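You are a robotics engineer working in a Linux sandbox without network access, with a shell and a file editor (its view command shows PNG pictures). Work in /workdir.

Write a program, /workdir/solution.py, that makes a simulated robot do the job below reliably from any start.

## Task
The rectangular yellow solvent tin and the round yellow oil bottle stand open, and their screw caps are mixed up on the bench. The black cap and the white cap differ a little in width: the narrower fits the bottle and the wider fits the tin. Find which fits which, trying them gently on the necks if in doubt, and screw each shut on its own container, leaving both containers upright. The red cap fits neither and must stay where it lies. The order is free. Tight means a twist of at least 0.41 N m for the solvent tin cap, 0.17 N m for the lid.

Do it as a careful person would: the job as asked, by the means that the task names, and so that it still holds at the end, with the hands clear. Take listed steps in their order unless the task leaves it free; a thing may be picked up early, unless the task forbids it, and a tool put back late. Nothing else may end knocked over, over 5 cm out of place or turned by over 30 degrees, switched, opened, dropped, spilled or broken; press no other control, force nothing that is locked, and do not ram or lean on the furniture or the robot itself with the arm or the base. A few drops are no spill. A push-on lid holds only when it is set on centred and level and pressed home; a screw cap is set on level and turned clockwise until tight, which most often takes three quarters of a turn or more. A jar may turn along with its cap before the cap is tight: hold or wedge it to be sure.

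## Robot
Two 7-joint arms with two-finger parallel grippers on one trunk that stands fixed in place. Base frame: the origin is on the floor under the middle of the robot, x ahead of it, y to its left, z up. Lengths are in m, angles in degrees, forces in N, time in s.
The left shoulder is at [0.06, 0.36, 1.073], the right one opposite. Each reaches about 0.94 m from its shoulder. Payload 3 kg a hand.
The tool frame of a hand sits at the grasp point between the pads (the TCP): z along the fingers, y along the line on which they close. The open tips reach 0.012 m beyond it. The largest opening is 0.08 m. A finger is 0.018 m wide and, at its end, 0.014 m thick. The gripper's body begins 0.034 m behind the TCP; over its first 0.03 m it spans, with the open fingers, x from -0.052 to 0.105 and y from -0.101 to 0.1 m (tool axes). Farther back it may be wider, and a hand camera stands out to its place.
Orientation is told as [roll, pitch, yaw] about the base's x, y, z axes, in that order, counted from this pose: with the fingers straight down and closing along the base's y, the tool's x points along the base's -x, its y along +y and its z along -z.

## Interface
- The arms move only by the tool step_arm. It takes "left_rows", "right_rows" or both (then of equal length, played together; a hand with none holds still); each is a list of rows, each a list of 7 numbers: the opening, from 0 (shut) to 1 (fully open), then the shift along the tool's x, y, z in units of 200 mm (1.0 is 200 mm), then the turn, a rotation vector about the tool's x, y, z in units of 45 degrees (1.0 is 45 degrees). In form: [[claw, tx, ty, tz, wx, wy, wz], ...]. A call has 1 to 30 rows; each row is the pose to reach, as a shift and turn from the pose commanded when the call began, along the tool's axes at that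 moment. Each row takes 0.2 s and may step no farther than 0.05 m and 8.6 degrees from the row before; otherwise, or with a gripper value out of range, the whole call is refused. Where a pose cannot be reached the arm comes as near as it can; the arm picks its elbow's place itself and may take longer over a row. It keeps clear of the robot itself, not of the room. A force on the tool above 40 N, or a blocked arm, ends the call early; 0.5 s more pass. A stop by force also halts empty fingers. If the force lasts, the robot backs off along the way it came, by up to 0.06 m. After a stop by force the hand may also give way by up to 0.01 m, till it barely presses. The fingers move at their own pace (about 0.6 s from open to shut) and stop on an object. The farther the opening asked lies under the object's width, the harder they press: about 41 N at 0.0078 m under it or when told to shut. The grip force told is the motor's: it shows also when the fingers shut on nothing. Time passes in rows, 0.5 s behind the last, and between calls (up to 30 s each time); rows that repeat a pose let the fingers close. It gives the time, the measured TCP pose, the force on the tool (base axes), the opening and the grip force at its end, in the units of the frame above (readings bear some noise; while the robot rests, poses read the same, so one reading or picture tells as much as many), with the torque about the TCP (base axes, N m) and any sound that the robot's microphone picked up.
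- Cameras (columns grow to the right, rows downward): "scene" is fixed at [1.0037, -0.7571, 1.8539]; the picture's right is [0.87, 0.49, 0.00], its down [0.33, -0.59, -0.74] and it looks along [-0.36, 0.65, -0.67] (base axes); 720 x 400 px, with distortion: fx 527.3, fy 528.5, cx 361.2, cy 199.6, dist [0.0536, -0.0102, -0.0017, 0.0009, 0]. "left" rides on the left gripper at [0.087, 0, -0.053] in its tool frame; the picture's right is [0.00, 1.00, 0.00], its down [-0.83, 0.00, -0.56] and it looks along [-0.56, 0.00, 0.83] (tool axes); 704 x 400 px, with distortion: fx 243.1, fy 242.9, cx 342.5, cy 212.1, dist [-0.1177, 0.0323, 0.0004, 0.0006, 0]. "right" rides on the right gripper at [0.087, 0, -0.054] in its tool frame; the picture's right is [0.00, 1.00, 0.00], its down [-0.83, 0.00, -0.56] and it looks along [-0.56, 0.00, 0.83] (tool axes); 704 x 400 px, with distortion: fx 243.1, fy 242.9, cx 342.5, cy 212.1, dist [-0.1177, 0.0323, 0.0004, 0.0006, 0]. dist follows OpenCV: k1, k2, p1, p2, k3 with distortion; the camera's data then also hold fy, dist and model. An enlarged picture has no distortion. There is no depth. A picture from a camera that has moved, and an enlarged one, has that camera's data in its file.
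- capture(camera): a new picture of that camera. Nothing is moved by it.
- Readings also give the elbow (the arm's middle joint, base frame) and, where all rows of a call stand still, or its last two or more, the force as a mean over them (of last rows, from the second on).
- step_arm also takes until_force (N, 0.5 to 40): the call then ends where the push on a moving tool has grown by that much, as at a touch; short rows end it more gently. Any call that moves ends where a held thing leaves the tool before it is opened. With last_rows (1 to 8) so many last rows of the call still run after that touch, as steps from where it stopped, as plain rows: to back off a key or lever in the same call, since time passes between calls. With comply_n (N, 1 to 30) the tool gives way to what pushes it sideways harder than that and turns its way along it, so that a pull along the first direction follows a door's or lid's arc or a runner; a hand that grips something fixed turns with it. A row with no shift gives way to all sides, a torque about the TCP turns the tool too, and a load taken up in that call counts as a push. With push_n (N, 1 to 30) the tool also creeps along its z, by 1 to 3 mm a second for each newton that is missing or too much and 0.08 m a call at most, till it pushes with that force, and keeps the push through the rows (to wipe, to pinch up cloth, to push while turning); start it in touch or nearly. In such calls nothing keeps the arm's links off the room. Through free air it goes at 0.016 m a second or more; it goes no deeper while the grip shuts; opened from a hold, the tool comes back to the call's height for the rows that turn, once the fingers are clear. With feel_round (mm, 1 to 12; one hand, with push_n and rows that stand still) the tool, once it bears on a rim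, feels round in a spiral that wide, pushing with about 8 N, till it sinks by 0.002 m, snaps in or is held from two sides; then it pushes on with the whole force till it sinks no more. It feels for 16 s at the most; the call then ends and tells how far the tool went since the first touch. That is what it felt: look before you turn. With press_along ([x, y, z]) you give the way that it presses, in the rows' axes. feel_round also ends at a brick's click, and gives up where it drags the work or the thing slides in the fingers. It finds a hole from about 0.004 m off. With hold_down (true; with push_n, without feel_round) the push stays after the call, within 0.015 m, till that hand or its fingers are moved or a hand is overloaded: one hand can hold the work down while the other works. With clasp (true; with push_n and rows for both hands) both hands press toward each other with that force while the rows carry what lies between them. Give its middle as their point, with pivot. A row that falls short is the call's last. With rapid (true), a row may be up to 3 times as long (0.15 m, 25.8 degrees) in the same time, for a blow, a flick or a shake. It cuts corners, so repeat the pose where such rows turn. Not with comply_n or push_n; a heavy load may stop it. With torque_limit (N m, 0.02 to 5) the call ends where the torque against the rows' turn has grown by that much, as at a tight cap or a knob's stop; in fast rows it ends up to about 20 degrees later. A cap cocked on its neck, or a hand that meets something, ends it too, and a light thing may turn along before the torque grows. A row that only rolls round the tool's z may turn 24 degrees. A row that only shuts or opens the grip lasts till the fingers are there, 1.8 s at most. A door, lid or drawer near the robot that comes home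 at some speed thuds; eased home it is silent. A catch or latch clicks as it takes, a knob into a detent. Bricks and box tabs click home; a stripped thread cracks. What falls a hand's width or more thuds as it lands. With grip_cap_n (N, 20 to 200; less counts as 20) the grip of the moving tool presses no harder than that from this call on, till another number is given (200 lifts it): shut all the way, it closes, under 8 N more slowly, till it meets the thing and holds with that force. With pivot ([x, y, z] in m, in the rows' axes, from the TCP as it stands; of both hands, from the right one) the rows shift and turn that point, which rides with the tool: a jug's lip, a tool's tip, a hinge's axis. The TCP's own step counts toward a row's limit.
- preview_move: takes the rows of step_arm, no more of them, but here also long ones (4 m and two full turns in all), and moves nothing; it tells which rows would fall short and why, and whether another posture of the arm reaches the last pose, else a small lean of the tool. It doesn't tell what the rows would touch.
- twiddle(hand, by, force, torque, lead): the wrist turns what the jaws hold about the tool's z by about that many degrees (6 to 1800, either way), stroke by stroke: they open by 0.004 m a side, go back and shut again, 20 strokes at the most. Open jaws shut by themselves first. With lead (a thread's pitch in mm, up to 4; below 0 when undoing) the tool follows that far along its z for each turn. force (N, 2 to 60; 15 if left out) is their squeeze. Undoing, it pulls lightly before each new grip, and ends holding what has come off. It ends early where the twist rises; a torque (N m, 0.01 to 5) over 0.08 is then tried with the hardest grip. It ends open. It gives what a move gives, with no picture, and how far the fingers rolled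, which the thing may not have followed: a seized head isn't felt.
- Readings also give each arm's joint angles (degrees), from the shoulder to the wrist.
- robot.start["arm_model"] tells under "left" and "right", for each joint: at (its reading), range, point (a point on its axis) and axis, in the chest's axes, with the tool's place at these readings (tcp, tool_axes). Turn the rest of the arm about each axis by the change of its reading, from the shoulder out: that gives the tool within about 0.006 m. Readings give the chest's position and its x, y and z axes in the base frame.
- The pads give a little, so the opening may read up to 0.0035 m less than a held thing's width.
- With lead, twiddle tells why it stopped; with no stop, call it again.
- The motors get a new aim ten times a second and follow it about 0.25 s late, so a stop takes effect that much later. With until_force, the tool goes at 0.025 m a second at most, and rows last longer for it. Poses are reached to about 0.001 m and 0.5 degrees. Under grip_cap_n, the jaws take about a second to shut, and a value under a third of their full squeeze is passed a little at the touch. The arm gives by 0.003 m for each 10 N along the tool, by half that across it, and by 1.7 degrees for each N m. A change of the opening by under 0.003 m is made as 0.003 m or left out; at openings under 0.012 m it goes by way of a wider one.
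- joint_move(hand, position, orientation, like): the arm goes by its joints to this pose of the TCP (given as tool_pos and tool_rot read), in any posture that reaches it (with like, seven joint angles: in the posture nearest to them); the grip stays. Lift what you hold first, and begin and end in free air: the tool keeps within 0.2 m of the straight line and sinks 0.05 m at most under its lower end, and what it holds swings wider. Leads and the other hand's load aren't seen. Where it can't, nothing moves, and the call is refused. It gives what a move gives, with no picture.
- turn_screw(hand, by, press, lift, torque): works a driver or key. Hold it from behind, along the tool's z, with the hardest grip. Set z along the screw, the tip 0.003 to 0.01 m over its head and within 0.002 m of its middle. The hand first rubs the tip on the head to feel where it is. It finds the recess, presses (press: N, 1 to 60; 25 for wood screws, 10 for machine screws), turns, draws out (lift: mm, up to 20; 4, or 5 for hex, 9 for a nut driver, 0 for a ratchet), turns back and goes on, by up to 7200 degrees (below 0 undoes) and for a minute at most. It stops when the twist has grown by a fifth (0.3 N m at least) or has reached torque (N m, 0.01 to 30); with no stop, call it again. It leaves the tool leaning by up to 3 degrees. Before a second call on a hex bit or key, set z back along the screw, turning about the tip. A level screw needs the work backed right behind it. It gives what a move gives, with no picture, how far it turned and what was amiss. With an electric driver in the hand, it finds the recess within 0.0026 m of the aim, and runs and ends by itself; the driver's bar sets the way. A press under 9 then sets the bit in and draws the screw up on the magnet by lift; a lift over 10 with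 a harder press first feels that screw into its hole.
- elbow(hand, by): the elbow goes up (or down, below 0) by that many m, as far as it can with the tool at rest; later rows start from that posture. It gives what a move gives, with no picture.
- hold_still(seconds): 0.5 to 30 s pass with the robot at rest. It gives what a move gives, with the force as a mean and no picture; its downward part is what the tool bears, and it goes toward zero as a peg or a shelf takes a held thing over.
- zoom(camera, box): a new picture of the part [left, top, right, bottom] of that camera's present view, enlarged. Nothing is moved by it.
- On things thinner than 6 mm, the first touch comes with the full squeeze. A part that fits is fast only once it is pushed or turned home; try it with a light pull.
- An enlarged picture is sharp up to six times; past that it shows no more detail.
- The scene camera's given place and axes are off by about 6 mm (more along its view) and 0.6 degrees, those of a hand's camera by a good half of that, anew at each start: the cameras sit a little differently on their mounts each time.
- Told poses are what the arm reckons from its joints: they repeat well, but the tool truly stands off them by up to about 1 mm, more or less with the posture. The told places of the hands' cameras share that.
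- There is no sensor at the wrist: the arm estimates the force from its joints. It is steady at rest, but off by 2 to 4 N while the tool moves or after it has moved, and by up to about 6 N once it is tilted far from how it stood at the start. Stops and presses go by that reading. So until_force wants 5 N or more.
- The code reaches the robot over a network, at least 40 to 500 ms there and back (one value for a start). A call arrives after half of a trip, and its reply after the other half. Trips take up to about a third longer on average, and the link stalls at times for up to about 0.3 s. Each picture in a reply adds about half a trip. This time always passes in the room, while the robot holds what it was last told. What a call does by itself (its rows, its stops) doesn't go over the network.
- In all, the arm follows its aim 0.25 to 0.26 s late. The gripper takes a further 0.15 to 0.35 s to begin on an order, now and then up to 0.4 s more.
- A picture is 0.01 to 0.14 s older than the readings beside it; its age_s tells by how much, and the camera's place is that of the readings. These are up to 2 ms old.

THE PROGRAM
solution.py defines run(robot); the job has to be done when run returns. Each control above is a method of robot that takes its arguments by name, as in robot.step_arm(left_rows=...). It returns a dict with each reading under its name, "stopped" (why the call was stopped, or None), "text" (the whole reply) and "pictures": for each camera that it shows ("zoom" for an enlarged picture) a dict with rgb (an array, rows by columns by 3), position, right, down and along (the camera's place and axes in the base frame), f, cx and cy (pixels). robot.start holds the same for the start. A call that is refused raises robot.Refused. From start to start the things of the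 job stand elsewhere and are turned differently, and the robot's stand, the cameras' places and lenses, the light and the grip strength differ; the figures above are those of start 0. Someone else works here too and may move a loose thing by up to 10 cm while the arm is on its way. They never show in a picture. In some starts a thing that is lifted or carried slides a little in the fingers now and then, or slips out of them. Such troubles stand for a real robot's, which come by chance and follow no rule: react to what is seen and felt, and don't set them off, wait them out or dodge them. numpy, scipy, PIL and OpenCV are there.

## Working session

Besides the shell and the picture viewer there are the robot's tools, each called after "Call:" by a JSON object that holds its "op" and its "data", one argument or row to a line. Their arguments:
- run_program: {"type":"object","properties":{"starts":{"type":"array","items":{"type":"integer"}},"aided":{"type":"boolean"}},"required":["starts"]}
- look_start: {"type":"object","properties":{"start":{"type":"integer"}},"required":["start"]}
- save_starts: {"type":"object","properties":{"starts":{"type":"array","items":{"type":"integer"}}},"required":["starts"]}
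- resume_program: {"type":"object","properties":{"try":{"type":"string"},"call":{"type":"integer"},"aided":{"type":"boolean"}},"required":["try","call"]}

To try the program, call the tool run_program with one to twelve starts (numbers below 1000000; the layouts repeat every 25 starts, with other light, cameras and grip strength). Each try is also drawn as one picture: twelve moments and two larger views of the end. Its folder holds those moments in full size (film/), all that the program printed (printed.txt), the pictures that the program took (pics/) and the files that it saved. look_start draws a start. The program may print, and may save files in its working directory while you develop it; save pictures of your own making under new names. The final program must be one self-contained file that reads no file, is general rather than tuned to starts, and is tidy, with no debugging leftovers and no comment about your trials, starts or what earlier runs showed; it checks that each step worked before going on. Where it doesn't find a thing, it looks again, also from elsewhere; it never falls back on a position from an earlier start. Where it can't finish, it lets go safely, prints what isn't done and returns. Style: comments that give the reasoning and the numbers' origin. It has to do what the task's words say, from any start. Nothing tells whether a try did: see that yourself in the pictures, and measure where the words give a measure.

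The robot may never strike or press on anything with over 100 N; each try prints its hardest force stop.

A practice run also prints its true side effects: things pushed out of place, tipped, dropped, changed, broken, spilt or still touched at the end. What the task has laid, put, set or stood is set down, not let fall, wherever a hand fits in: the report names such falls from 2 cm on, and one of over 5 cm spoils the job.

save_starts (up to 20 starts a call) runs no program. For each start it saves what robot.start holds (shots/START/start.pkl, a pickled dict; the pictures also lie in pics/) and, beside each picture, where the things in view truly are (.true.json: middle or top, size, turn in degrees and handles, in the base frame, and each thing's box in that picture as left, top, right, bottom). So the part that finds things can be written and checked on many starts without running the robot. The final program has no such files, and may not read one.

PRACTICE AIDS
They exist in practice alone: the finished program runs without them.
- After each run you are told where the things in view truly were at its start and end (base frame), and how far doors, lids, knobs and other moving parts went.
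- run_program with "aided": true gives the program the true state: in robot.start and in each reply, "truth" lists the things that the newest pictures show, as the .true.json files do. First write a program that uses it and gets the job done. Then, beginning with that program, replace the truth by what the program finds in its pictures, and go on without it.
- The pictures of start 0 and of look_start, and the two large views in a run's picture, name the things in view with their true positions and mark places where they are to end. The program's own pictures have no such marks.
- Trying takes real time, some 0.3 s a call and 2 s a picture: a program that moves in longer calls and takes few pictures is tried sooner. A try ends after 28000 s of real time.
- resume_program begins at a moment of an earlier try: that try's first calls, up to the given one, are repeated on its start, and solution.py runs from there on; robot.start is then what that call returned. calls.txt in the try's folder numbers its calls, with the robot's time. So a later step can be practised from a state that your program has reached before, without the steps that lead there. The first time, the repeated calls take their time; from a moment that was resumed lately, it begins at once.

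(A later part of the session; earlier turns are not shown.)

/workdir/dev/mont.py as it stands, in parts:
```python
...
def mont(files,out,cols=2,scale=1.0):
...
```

```bash
cd /workdir; cat mont.py; python3 - <<'E'
import pickle,cv2,numpy as np
for s in (100,105):
    L=pickle.load(open(f'runs/010_start{s}/log.pkl','rb'))
    print([(e['tag'],e['hand']) for e in L])
    ims=[e['pic']['rgb'][...,::-1] for e in L[:6]]
    cv2.imwrite(f'v/sv{s}.png',np.vstack([np.hstack(ims[i:i+2]) for i in (0,2,4)]))
E
```

```text
import sys,numpy as np,cv2
def mont(files,out,cols=2,scale=1.0):
    ims=[cv2.imread(f) if isinstance(f,str) else f for f in files]
    h=max(i.shape[0] for i in ims); w=max(i.shape[1] for i in ims)
    rows=(len(ims)+cols-1)//cols
    M=np.zeros((rows*h,cols*w,3),np.uint8)
    for k,i in enumerate(ims):
        M[(k//cols)*h:(k//cols)*h+i.shape[0],(k%cols)*w:(k%cols)*w+i.shape[1]]=i
    if scale!=1: M=cv2.resize(M,None,fx=scale,fy=scale,interpolation=cv2.INTER_AREA if scale<1 else cv2.INTER_CUBIC)
    cv2.imwrite(out,M)
if __name__=='__main__':
    mont(sys.argv[4:],sys.argv[1],int(sys.argv[2]),float(sys.argv[3]))
[('start', 'left'), ('start', 'right'), ('survey', 'left'), ('survey', 'right'), ('survey', 'left'), ('survey', 'right'), ('hover white', 'right'), ('hover black', 'left'), ('near black', 'left'), ('hover tin', 'left'), ('near tin', 'left'), ('near tin', 'left'), ('hover bottle', 'right'), ('near bottle', 'right'), ('near bottle', 'right')]
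[('start', 'left'), ('start', 'right'), ('survey', 'left'), ('survey', 'right'), ('survey', 'left'), ('survey', 'right'), ('hover white', 'right'), ('near white', 'right'), ('hover black', 'left'), ('hover tin', 'left'), ('near tin', 'left'), ('near tin', 'left'), ('hover bottle', 'left'), ('near bottle', 'left'), ('near bottle', 'left')]
```

View /workdir/v/sv100.png

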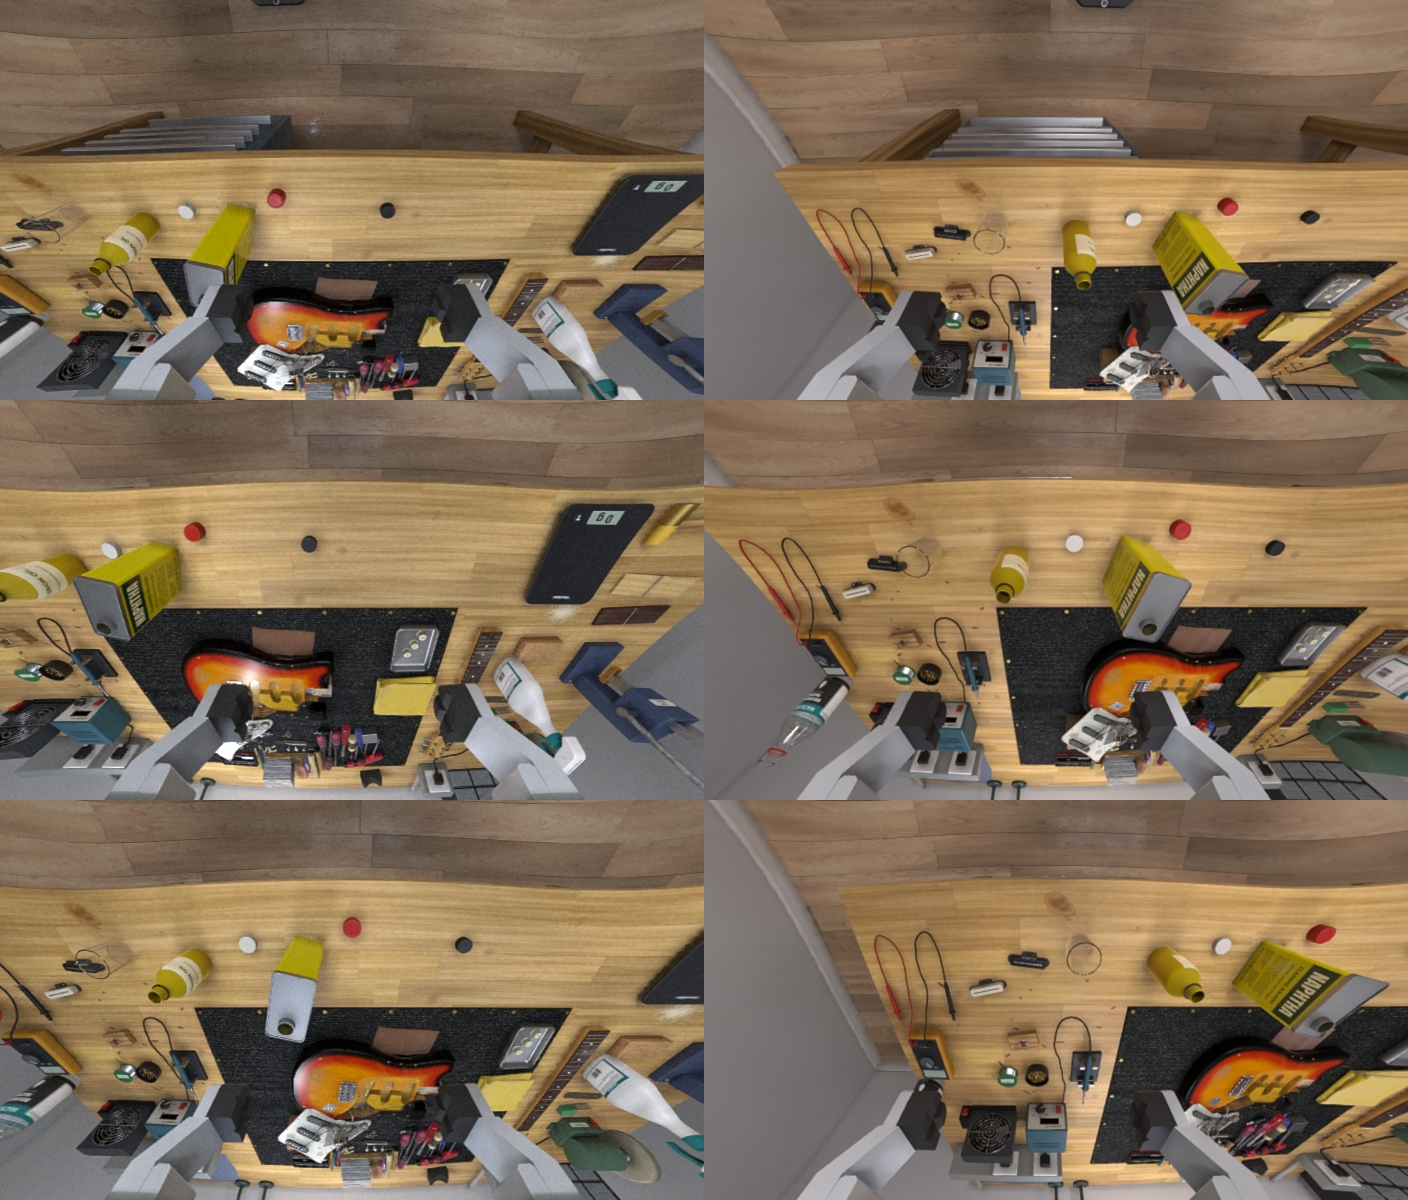

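```bash
cd /workdir; python3 - <<'E'
import pickle,cv2,numpy as np
from mont import mont
for s in (105,):
    L=pickle.load(open(f'runs/010_start{s}/log.pkl','rb'))
    ims=[]
    for e in L[6:]:
        ims+= [e['pic']['rgb'][...,::-1],e['zoom']['rgb'][...,::-1]]
    mont(ims,f'v/nr{s}.png',4,0.62)
E
```

```text
(no output)
```

View /workdir/v/nr105.png

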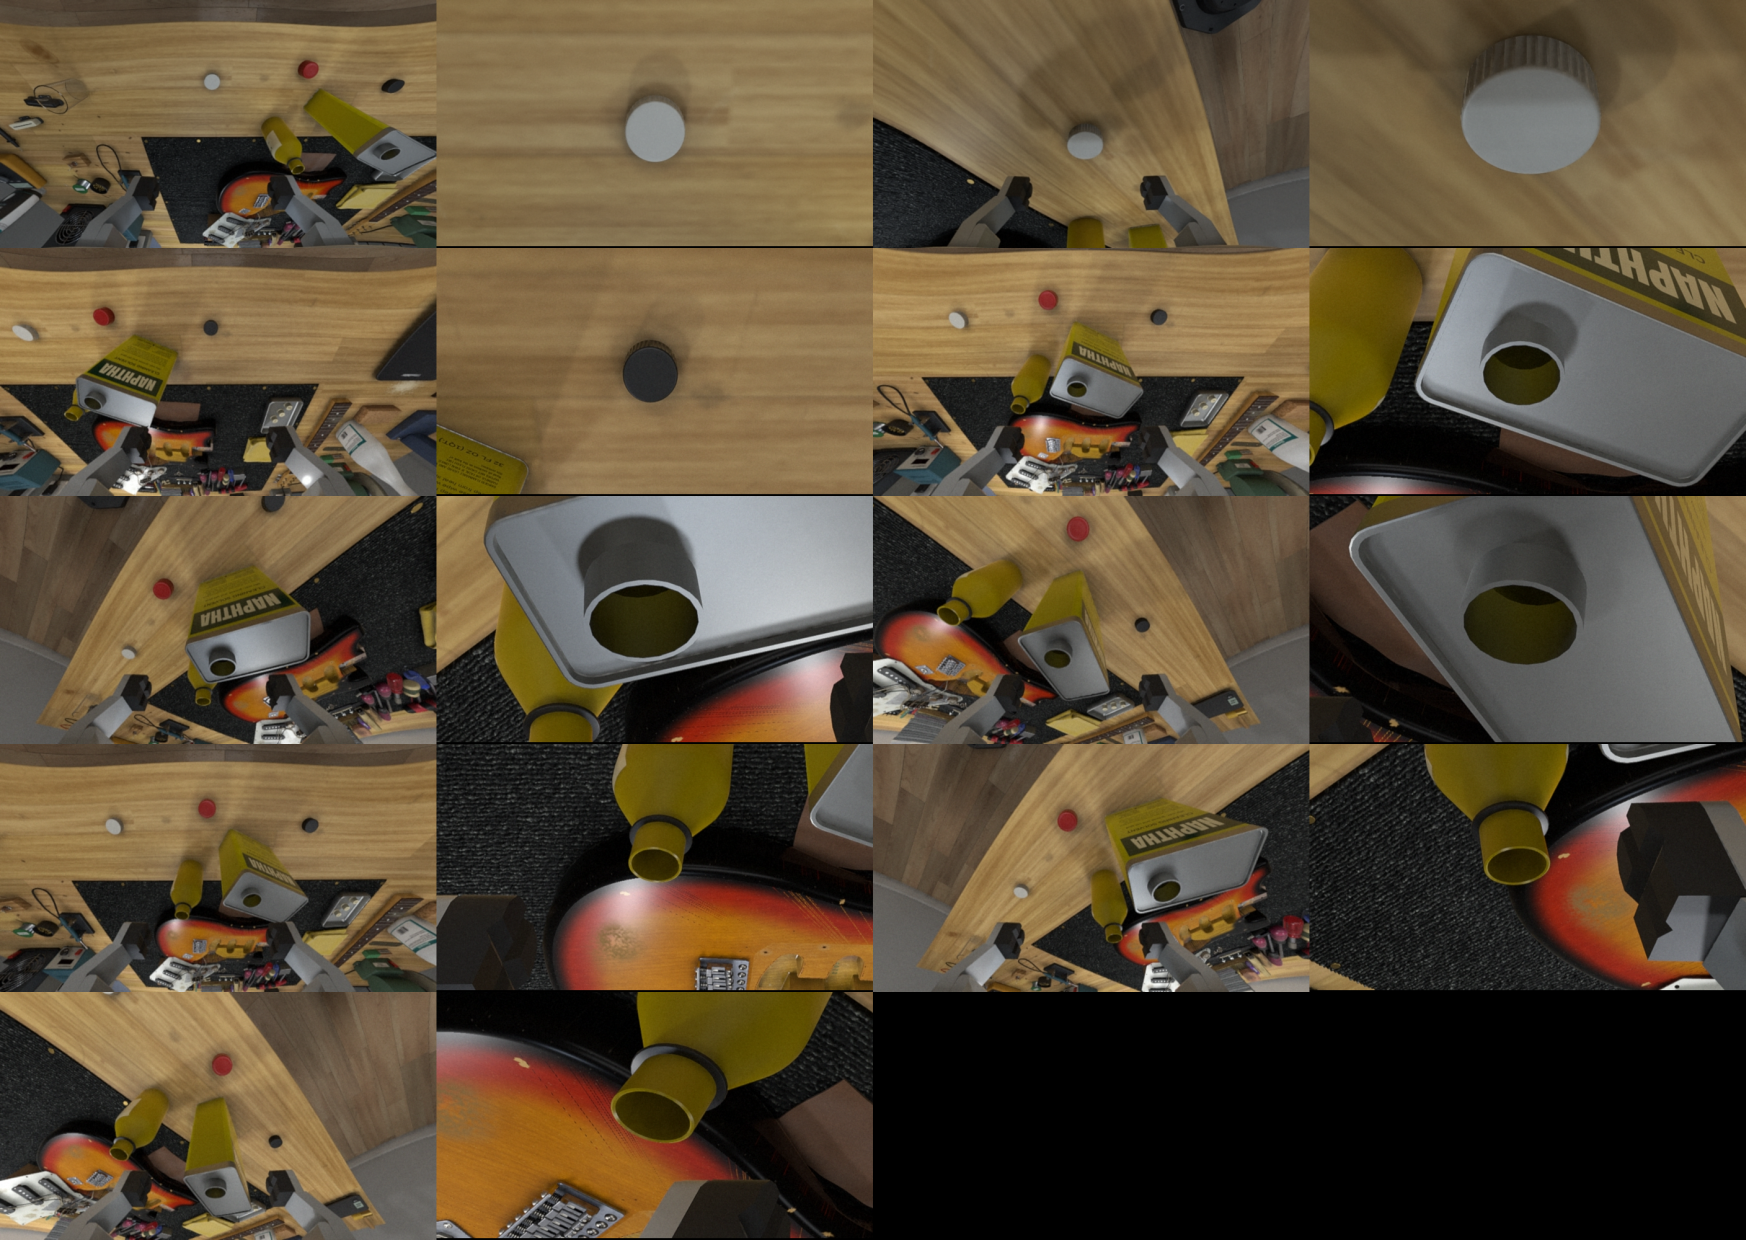

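```bash
cd /workdir; cat > dev/lay.py <<'E'
import json,pickle,os,numpy as np
def key(t):
    if 'size' not in t: return None
    n=t['name']
    return {'yellow solvent tin':'tin','lemon oil bottle':'bottle','solvent tin cap':'white','small glass jar':'jar','spare pickup':'pickup'}.get(n) or (n=='lid' and ('red' if t['size'][0]>0.033 else 'black')) or None
def layout(n):
    W={}
    for m in (n,n+25):
        if not os.path.exists(f'/workdir/shots/{m}'): continue
        for c in ['scene','left','right']:
            for t in json.load(open(f'/workdir/shots/{m}/pics/000_{c}.true.json'))['things']:
                k=key(t)
                if k: W.setdefault(k,t)
    return W
if __name__=='__main__':
    import cv2
    ims=[]
    for n in range(25):
        W=layout(n); im=np.full((190,440,3),255,np.uint8)
        def px(x,y): return int((0.55-y)*400),int((0.97-x)*400)
        xe=W['white']['centre'][0]-0.12 if 'white' in W else W['black']['centre'][0]-0.12
        cv2.line(im,px(xe,-1),px(xe,1),(0,0,0)); cv2.line(im,px(xe+0.26,-1),px(xe+0.26,1),(150,150,150)); cv2.line(im,px(0,0),px(1,0),(220,220,220))
        for s in(-1,1): cv2.circle(im,px(0.06,0.36*s),int(0.77*400),(255,200,150))
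        for k,t in W.items():
            x,y,_=t['centre']
            if k=='tin':
                a=np.radians(t['yaw']); d=np.array([np.cos(a),np.sin(a)]); e=np.array([-d[1],d[0]])
                cv2.fillPoly(im,[np.array([px(*(np.array([x,y])+i*0.0555*d+j*0.0305*e)) for i,j in((1,1),(1,-1),(-1,-1),(-1,1))])],(0,200,220))
                cv2.circle(im,px(*(np.array([x,y])-0.0275*d)),5,(0,0,0))
            elif k!='pickup':
                cv2.circle(im,px(x,y),int(t['size'][0]*200),{'bottle':(0,160,160),'white':(200,200,200),'black':(0,0,0),'red':(0,0,255),'jar':(255,200,200)}[k],-1)
        cv2.putText(im,str(n),(4,16),0,0.6,(0,0,0),2); cv2.rectangle(im,(0,0),(439,189),(0,0,0)); ims.append(im)
        print(n,'xe %.2f'%xe,' '.join('%s(%.3f,%.3f%s)'%(k,*W[k]['centre'][:2],',%d'%W[k]['yaw'] if k=='tin' else '') for k in('tin','bottle','white','black','red','jar') if k in W))
    import sys; sys.path.insert(0,'/workdir'); from mont import mont
    mont(ims,'/workdir/v/lay.png',4)
E
python3 dev/lay.py
```

```text
0 xe 0.58 tin(0.745,0.043,165) bottle(0.737,-0.180) white(0.700,-0.063) black(0.700,0.357) red(0.670,0.137) jar(0.710,-0.350)
1 xe 0.58 tin(0.655,0.149,-113) bottle(0.809,-0.229) white(0.700,-0.160) black(0.700,0.260) red(0.670,0.040) jar(0.710,-0.400)
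2 xe 0.58 tin(0.710,0.245,-123) bottle(0.814,-0.085) white(0.700,-0.049) black(0.700,0.371) red(0.670,0.151) jar(0.710,-0.400)
3 xe 0.58 tin(0.784,0.063,-106) bottle(0.622,-0.193) white(0.700,-0.299) black(0.700,0.121) red(0.670,-0.099) jar(0.710,-0.450)
4 xe 0.58 tin(0.810,0.087,-88) bottle(0.753,-0.023) white(0.700,-0.171) black(0.700,0.249) red(0.670,0.029) jar(0.710,-0.400)
5 xe 0.63 tin(0.811,0.150,64) bottle(0.867,0.023) white(0.750,-0.134) black(0.750,0.286)
6 xe 0.53 tin(0.719,0.023,15) bottle(0.760,-0.253) white(0.650,-0.206) black(0.650,0.214) red(0.620,-0.006) jar(0.660,-0.350)
7 xe 0.63 tin(0.768,0.428,-16) bottle(0.718,-0.048) white(0.750,-0.130) black(0.750,0.290) red(0.720,0.070)
8 xe 0.58 tin(0.752,0.467,19) bottle(0.750,0.111) white(0.700,-0.069) black(0.700,0.351) red(0.670,0.131)
9 xe 0.58 tin(0.777,-0.056,-78) bottle(0.633,-0.026) white(0.700,-0.129) black(0.700,0.291) red(0.670,0.071) jar(0.710,-0.400)
10 xe 0.59 tin(0.692,0.152,151) bottle(0.787,-0.112) white(0.713,-0.150) black(0.713,0.270) red(0.683,0.050) jar(0.760,-0.350)
11 xe 0.58 tin(0.663,-0.024,178) bottle(0.712,-0.230) white(0.700,-0.307) black(0.700,0.113) red(0.670,-0.107) jar(0.710,-0.450)
12 xe 0.53 tin(0.684,0.033,-4) bottle(0.756,-0.286) white(0.650,-0.271) black(0.650,0.149) red(0.620,-0.071) jar(0.660,-0.400)
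13 xe 0.53 tin(0.738,0.220,21) bottle(0.682,-0.100) white(0.650,-0.184) black(0.650,0.236) red(0.620,0.016) jar(0.660,-0.350)
14 xe 0.58 tin(0.780,0.219,-49) bottle(0.818,0.036) white(0.700,-0.025) black(0.700,0.395) red(0.670,0.175) jar(0.710,-0.400)
15 xe 0.58 tin(0.790,0.102,-11) bottle(0.637,-0.351) white(0.700,-0.303) black(0.700,0.117) red(0.670,-0.103) jar(0.710,-0.450)
16 xe 0.63 tin(0.787,0.183,60) bottle(0.812,-0.195) white(0.750,-0.327) black(0.750,0.093) red(0.720,-0.127) jar(0.760,-0.400)
17 xe 0.58 tin(0.767,0.117,84) bottle(0.807,-0.053) white(0.700,-0.100) black(0.700,0.320) jar(0.710,-0.350)
18 xe 0.58 tin(0.732,0.431,-18) bottle(0.716,-0.234) white(0.700,-0.106) black(0.700,0.314) red(0.670,0.094) jar(0.710,-0.350)
19 xe 0.53 tin(0.590,0.038,59) bottle(0.743,-0.243) white(0.650,-0.285) black(0.650,0.135) red(0.620,-0.085) jar(0.660,-0.350)
20 xe 0.58 tin(0.637,0.327,107) bottle(0.786,0.058) white(0.700,0.010) black(0.700,0.430) red(0.670,0.210)
21 xe 0.53 tin(0.672,0.380,-43) bottle(0.713,-0.047) white(0.650,-0.127) black(0.650,0.293) red(0.620,0.073)
22 xe 0.53 tin(0.749,0.462,74) bottle(0.765,-0.148) white(0.650,-0.052) black(0.650,0.368)
23 xe 0.58 tin(0.724,-0.018,52) bottle(0.774,-0.155) white(0.700,-0.318) black(0.700,0.102) red(0.670,-0.118) jar(0.710,-0.400)
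24 xe 0.63 tin(0.777,0.326,42) bottle(0.812,0.111) white(0.750,0.032)
```

View /workdir/v/lay.png

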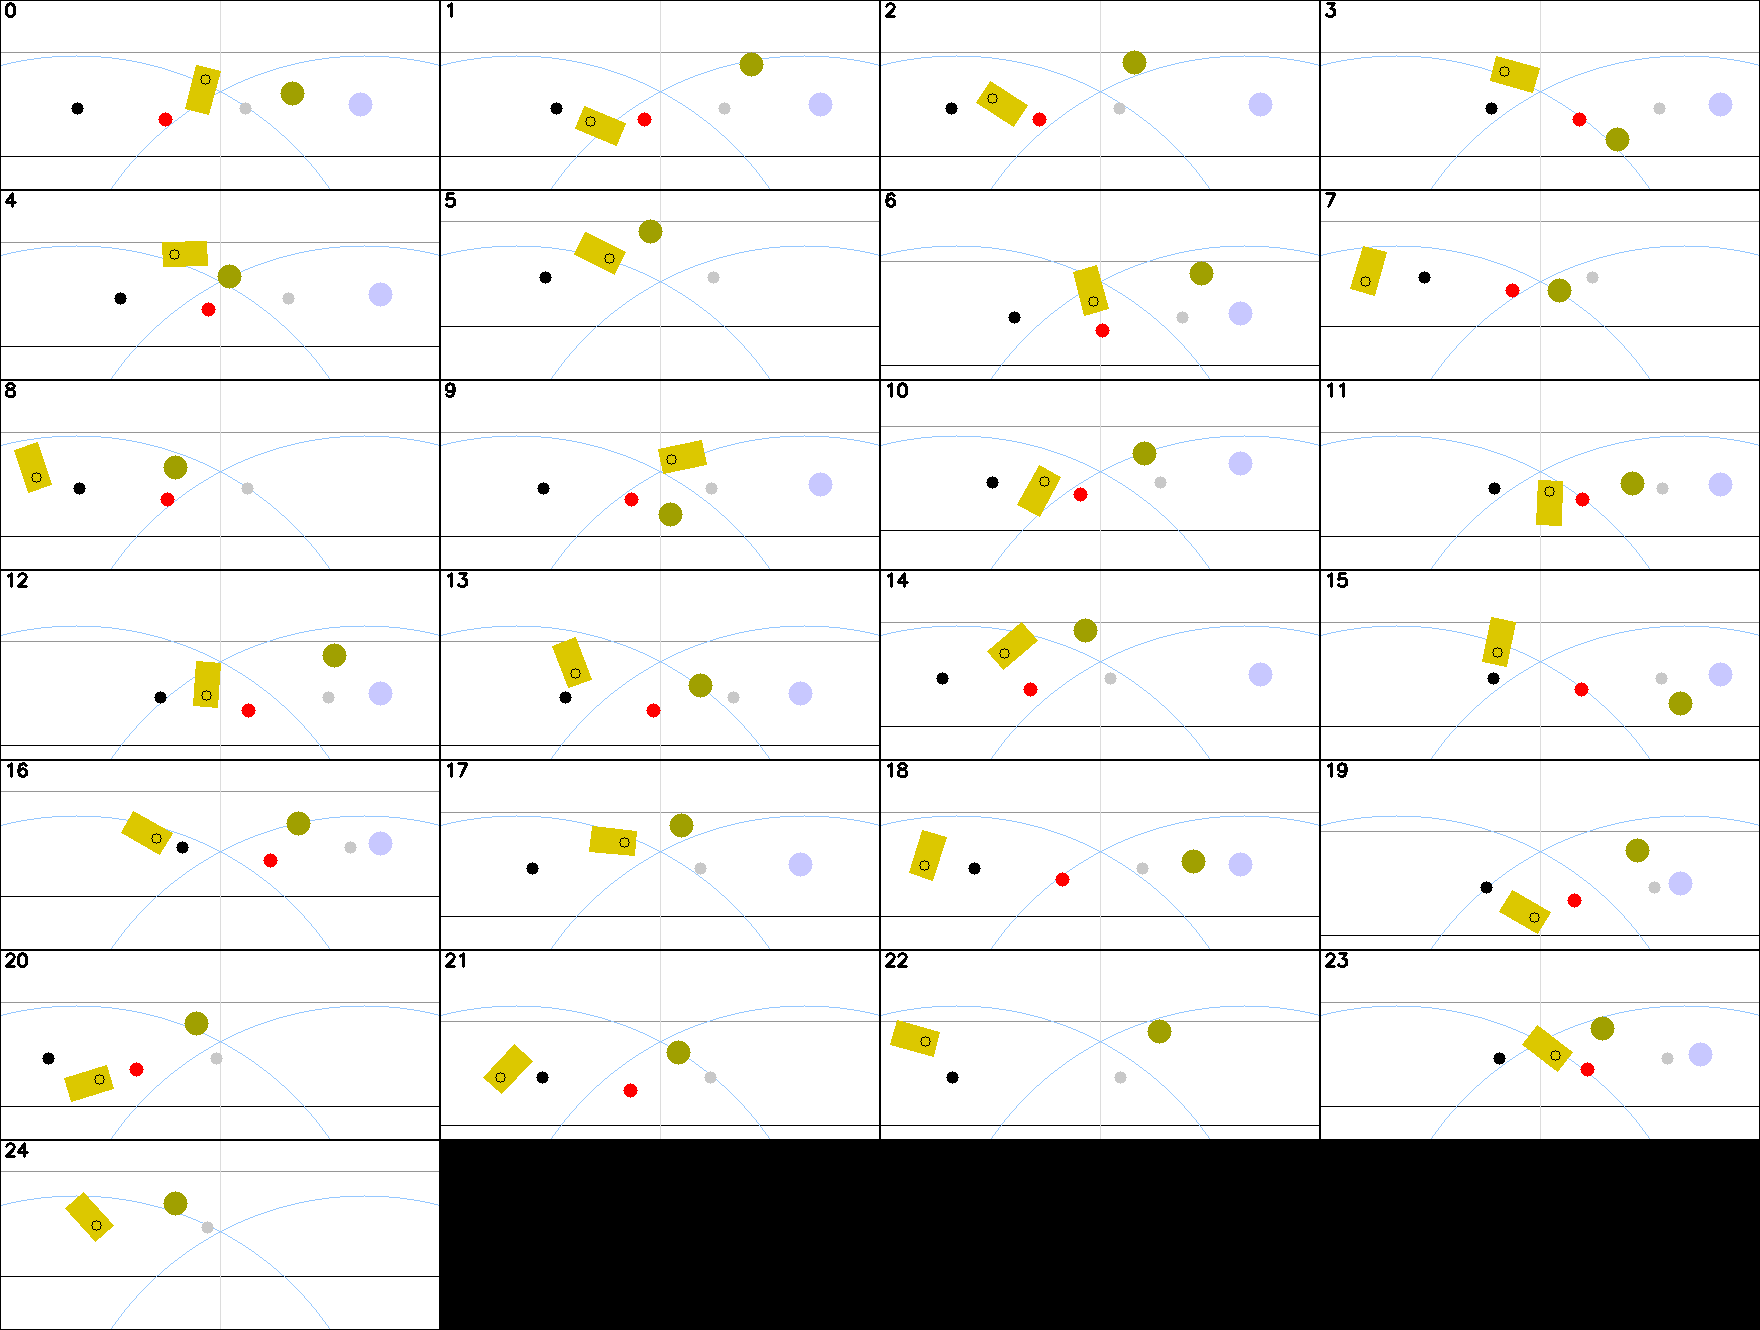

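```bash
cd /workdir; cat > dev/cs.py <<'E'
import pickle,glob,numpy as np,cv2
def proj(pic,P):
    d=np.asarray(P)-pic['position']; w=d@pic['along']; x=d@pic['right']/w; y=d@pic['down']/w
    k=pic.get('dist',np.zeros(5)); r2=x*x+y*y; g=1+k[0]*r2+k[1]*r2*r2
    return pic['cx']+pic['f']*(x*g+2*k[2]*x*y+k[3]*(r2+2*x*x)), pic['cy']+pic.get('fy',pic['f'])*(y*g+k[2]*(r2+2*y*y)+2*k[3]*x*y)
def at(pic,P):
    u,v=proj(pic,P); u=np.atleast_1d(u); v=np.atleast_1d(v); ok=(u>1)&(u<702)&(v>1)&(v<398)
    if not ok.any(): return None
    return np.median(cv2.blur(pic['rgb'],(3,3))[np.round(v[ok]).astype(int),np.round(u[ok]).astype(int)].astype(float),0)
def feat(c,w): 
    l=np.log((c+4)/(w+4)); return np.array([l[0]-l[1],l[2]-l[1],l[1]])
S={}
for f in sorted(glob.glob('runs/010*/log.pkl')):
    L=pickle.load(open(f,'rb')); W=L[5]['truth']
    for e in L[2:]:
        pic=e['pic']; X,Y=np.meshgrid(np.linspace(0.65,0.78,20),np.linspace(-0.5,0.5,100))
        w=at(pic,np.c_[X.ravel(),Y.ravel(),np.full(X.size,0.86)])
        S.setdefault('wood',[]).append(w)
        if e['tag']!='survey': continue
        for k in('white','black','red'):
            c=at(pic,[*W[k]['centre'][:2],W[k]['foot_top_z'][1]])
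            if c is not None: S.setdefault(k,[]).append(feat(c,w))
        t=W['tin']; a=np.radians(t['yaw']); d=np.array([np.cos(a),np.sin(a),0]); c0=np.array([*t['centre'][:2],0])
        for k,P in(('tintop',c0+0.025*d+[0,0,1.028]),('tinmouth',c0-0.0275*d+[0,0,1.043]),('tinside',c0+[0,0,0.87]),('bot',[*W['bottle']['centre'][:2],0.975]),('botlab',[*W['bottle']['centre'][:2],0.90]),('botmouth',[*W['bottle']['centre'][:2],1.008])):
            c=at(pic,P)
            if c is not None: S.setdefault(k,[]).append(feat(c,w))
np.set_printoptions(precision=2,suppress=True,linewidth=200)
for k,v in S.items(): print(k,len(v),*np.percentile(v,[0,10,50,90,100],axis=0).T)
E
python3 dev/cs.py; python3 - <<'E'
import pickle,glob,cv2,numpy as np
from mont import mont
ims=[]
for f in sorted(glob.glob('runs/010*/log.pkl')):
    L=pickle.load(open(f,'rb')); ims.append(L[3]['pic']['rgb'][...,::-1])
mont(ims,'v/a.png',3,0.85)
print({k:v for k,v in L[3]['pic'].items() if k!='rgb'}); print({k:v for k,v in L[7]['zoom'].items() if k!='rgb'})
E
```

```text
wood 151 [106. 133. 161. 190. 208.] [ 93. 105. 133. 152. 172.] [ 55.  67.  86. 102. 119.]
white 46 [-0.22 -0.2  -0.18 -0.16 -0.12] [0.19 0.34 0.37 0.39 0.42] [0.09 0.23 0.28 0.32 0.38]
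black 45 [-0.24 -0.23 -0.19 -0.11 -0.04] [-1.82  0.12  0.42  0.48  0.52] [-1.31 -1.13 -0.91 -0.66  0.07]
red 48 [-0.21  0.35  0.99  1.21  1.31] [-2.08  0.13  0.36  0.42  0.48] [-1.44 -1.29 -1.06 -0.66 -0.14]
tintop 43 [-0.25 -0.23 -0.21 -0.19 -0.18] [0.34 0.38 0.42 0.48 0.5 ] [-0.57 -0.31 -0.04  0.19  0.31]
tinmouth 42 [-0.22 -0.18 -0.12 -0.08 -0.07] [-1.18 -0.69 -0.21  0.28  0.42] [-2.06 -1.39 -1.24 -0.83 -0.04]
tinside 47 [-0.18 -0.09 -0.05 -0.02 -0.  ] [-3.01 -2.56 -1.8  -0.9   0.33] [-0.39 -0.34 -0.22 -0.09  0.01]
bot 45 [-0.21 -0.05 -0.03 -0.    0.02] [-1.86 -1.57 -0.97 -0.67  0.41] [-1.73 -0.8  -0.45 -0.14 -0.08]
botlab 47 [-0.19 -0.11 -0.05  0.05  0.06] [-2.27 -1.99 -0.02  0.15  0.39] [-0.56 -0.38 -0.14  0.08  0.25]
botmouth 42 [-0.06 -0.02  0.    0.06  0.1 ] [-2.16 -1.91 -1.41 -0.73  0.08] [-2.06 -1.71 -1.09 -0.64 -0.34]
{'position': array([ 0.5534, -0.1187,  1.3235]), 'right': array([-0.001,  1.   , -0.001]), 'down': array([0.8275, 0.0014, 0.5616]), 'along': array([ 5.616e-01, -2.000e-04, -8.275e-01]), 'f': 243.1, 'cx': 342.5, 'cy': 212.1, 'fy': 242.9, 'dist': array([-0.1177,  0.0323,  0.0004,  0.0006,  0.    ]), 'model': 'radial', 'age_s': 0.125}
{'position': array([0.5621, 0.2374, 1.1862]), 'right': array([-0.0031,  1.    , -0.0037]), 'down': array([0.8268, 0.0047, 0.5624]), 'along': array([ 0.5624, -0.0013, -0.8269]), 'f': 903.2, 'cx': 358.4, 'cy': 508.9, 'age_s': 0.115}
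```

View /workdir/v/a.png

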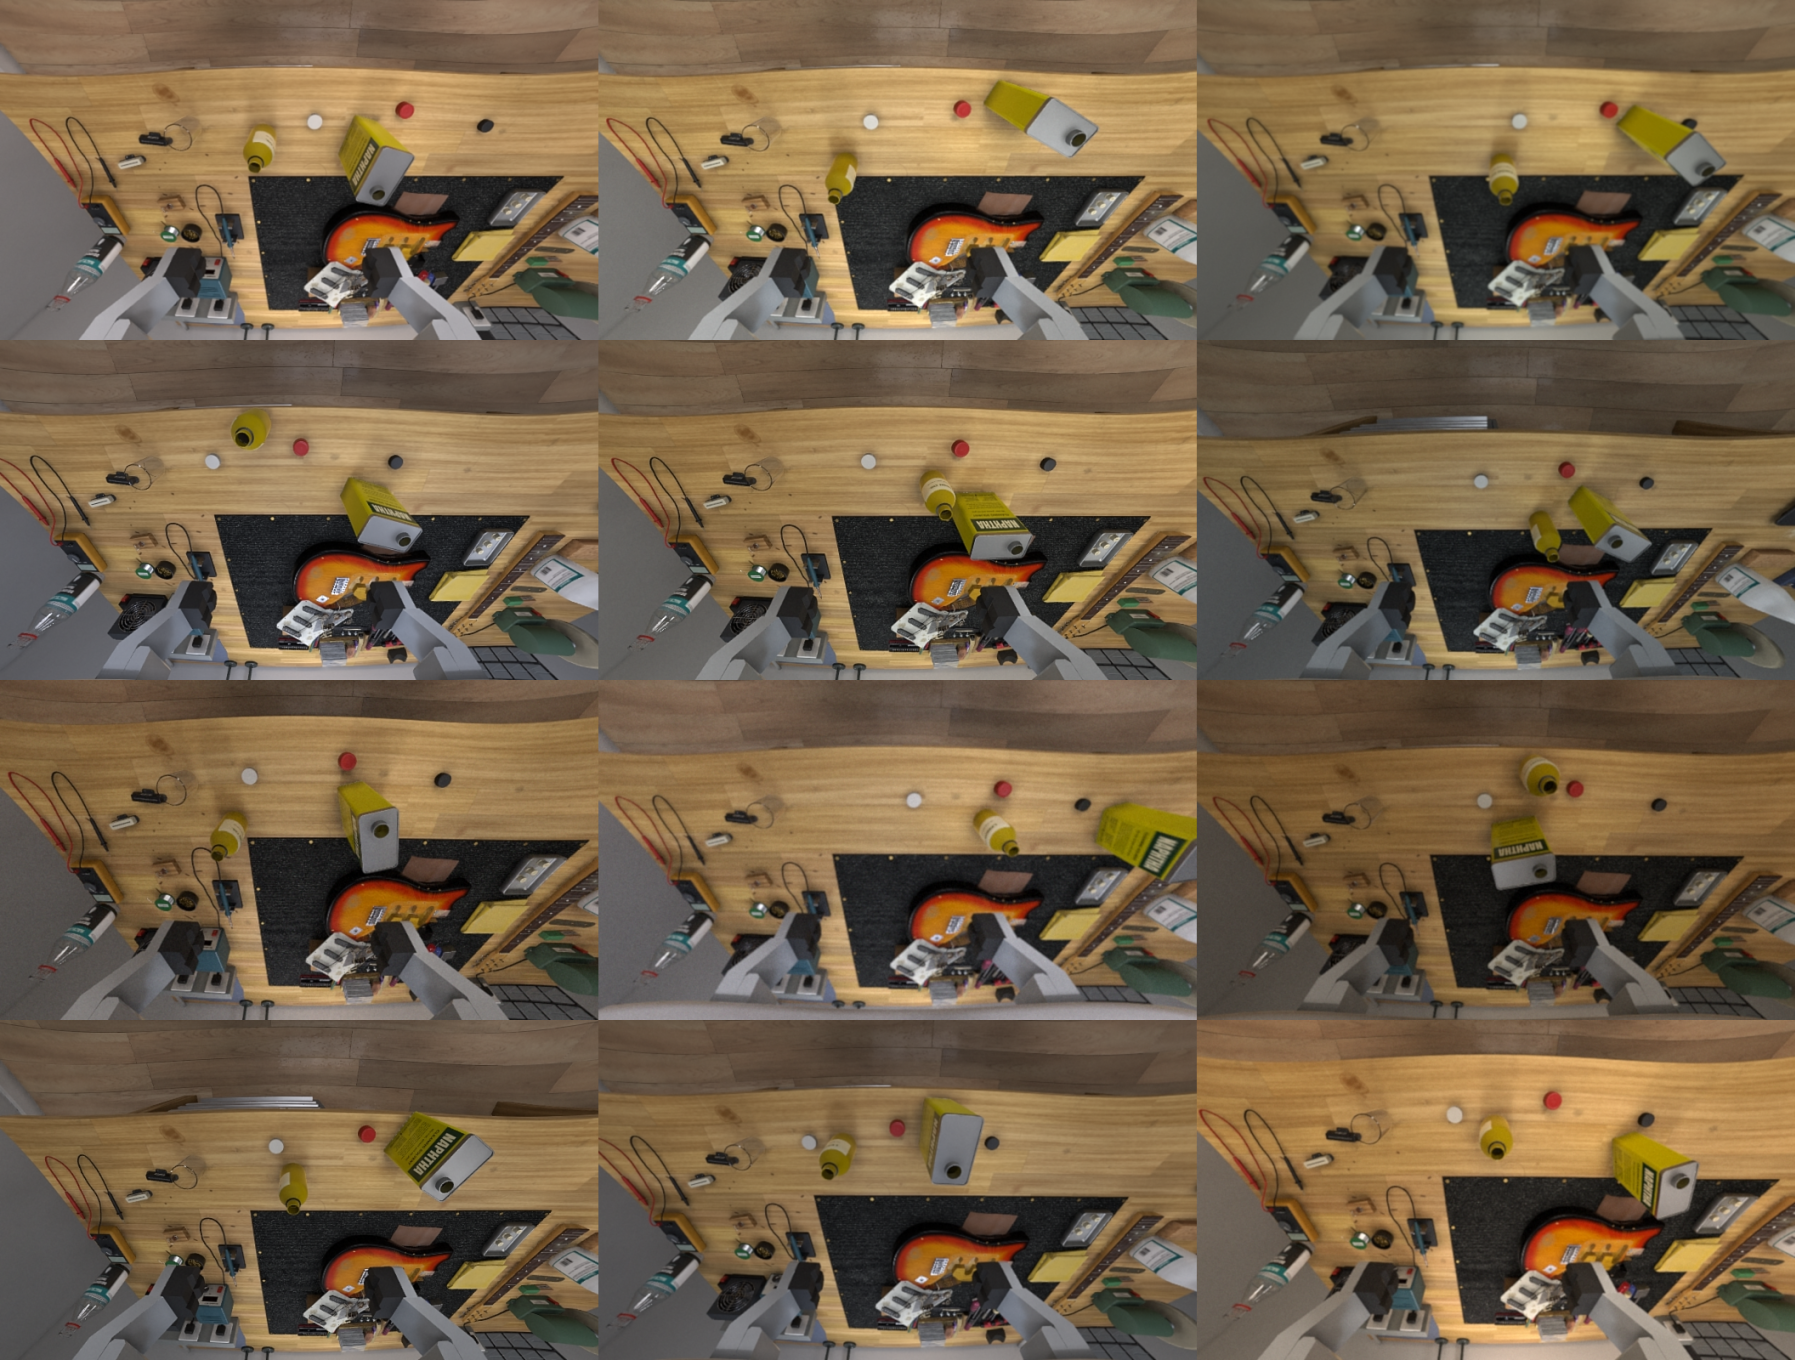

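```bash
cd /workdir; python3 - <<'E'
import pickle,glob,cv2,numpy as np
from mont import mont
ims=[];tin=[]
for f in sorted(glob.glob('runs/010*/log.pkl')):
    L=pickle.load(open(f,'rb'))
    for e in L:
        if e['tag']=='near bottle': ims.append(e['zoom']['rgb'][50:350,202:502,::-1])
mont(ims,'v/a.png',6,1)
import sys; sys.path.insert(0,'dev')
ims=[]
for f in sorted(glob.glob('runs/010*/log.pkl'))[:6]:
    L=pickle.load(open(f,'rb')); rgb=L[3]['pic']['rgb'].astype(np.float32)
    w=np.median(rgb[120:190,100:600].reshape(-1,3),0); l=np.log((cv2.GaussianBlur(rgb,(0,0),0.7)+4)/(w+4))
    F=np.dstack([(l[...,2]-l[...,1])*200+128,l[...,1]*100+128,(l[...,0]-l[...,1])*300+128]).clip(0,255).astype(np.uint8)
    ims.append(F); print(w,[np.round([np.median(x[20:70,100:600]) for x in (l[...,0]-l[...,1],l[...,2]-l[...,1],l[...,1])],2)])
mont(ims,'v/b.png',2,1)
E
```

```text
[176. 141.  92.] [array([-0.01,  0.21, -0.38], dtype=float32)]
[188. 158. 105.] [array([ 0.02,  0.16, -0.44], dtype=float32)]
[161. 133.  84.] [array([-0.01,  0.19, -0.41], dtype=float32)]
[167. 139.  98.] [array([-0.02,  0.19, -0.54], dtype=float32)]
[165. 134.  88.] [array([-0.01,  0.18, -0.44], dtype=float32)]
[137. 114.  75.] [array([-0.03,  0.21, -0.47], dtype=float32)]
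```

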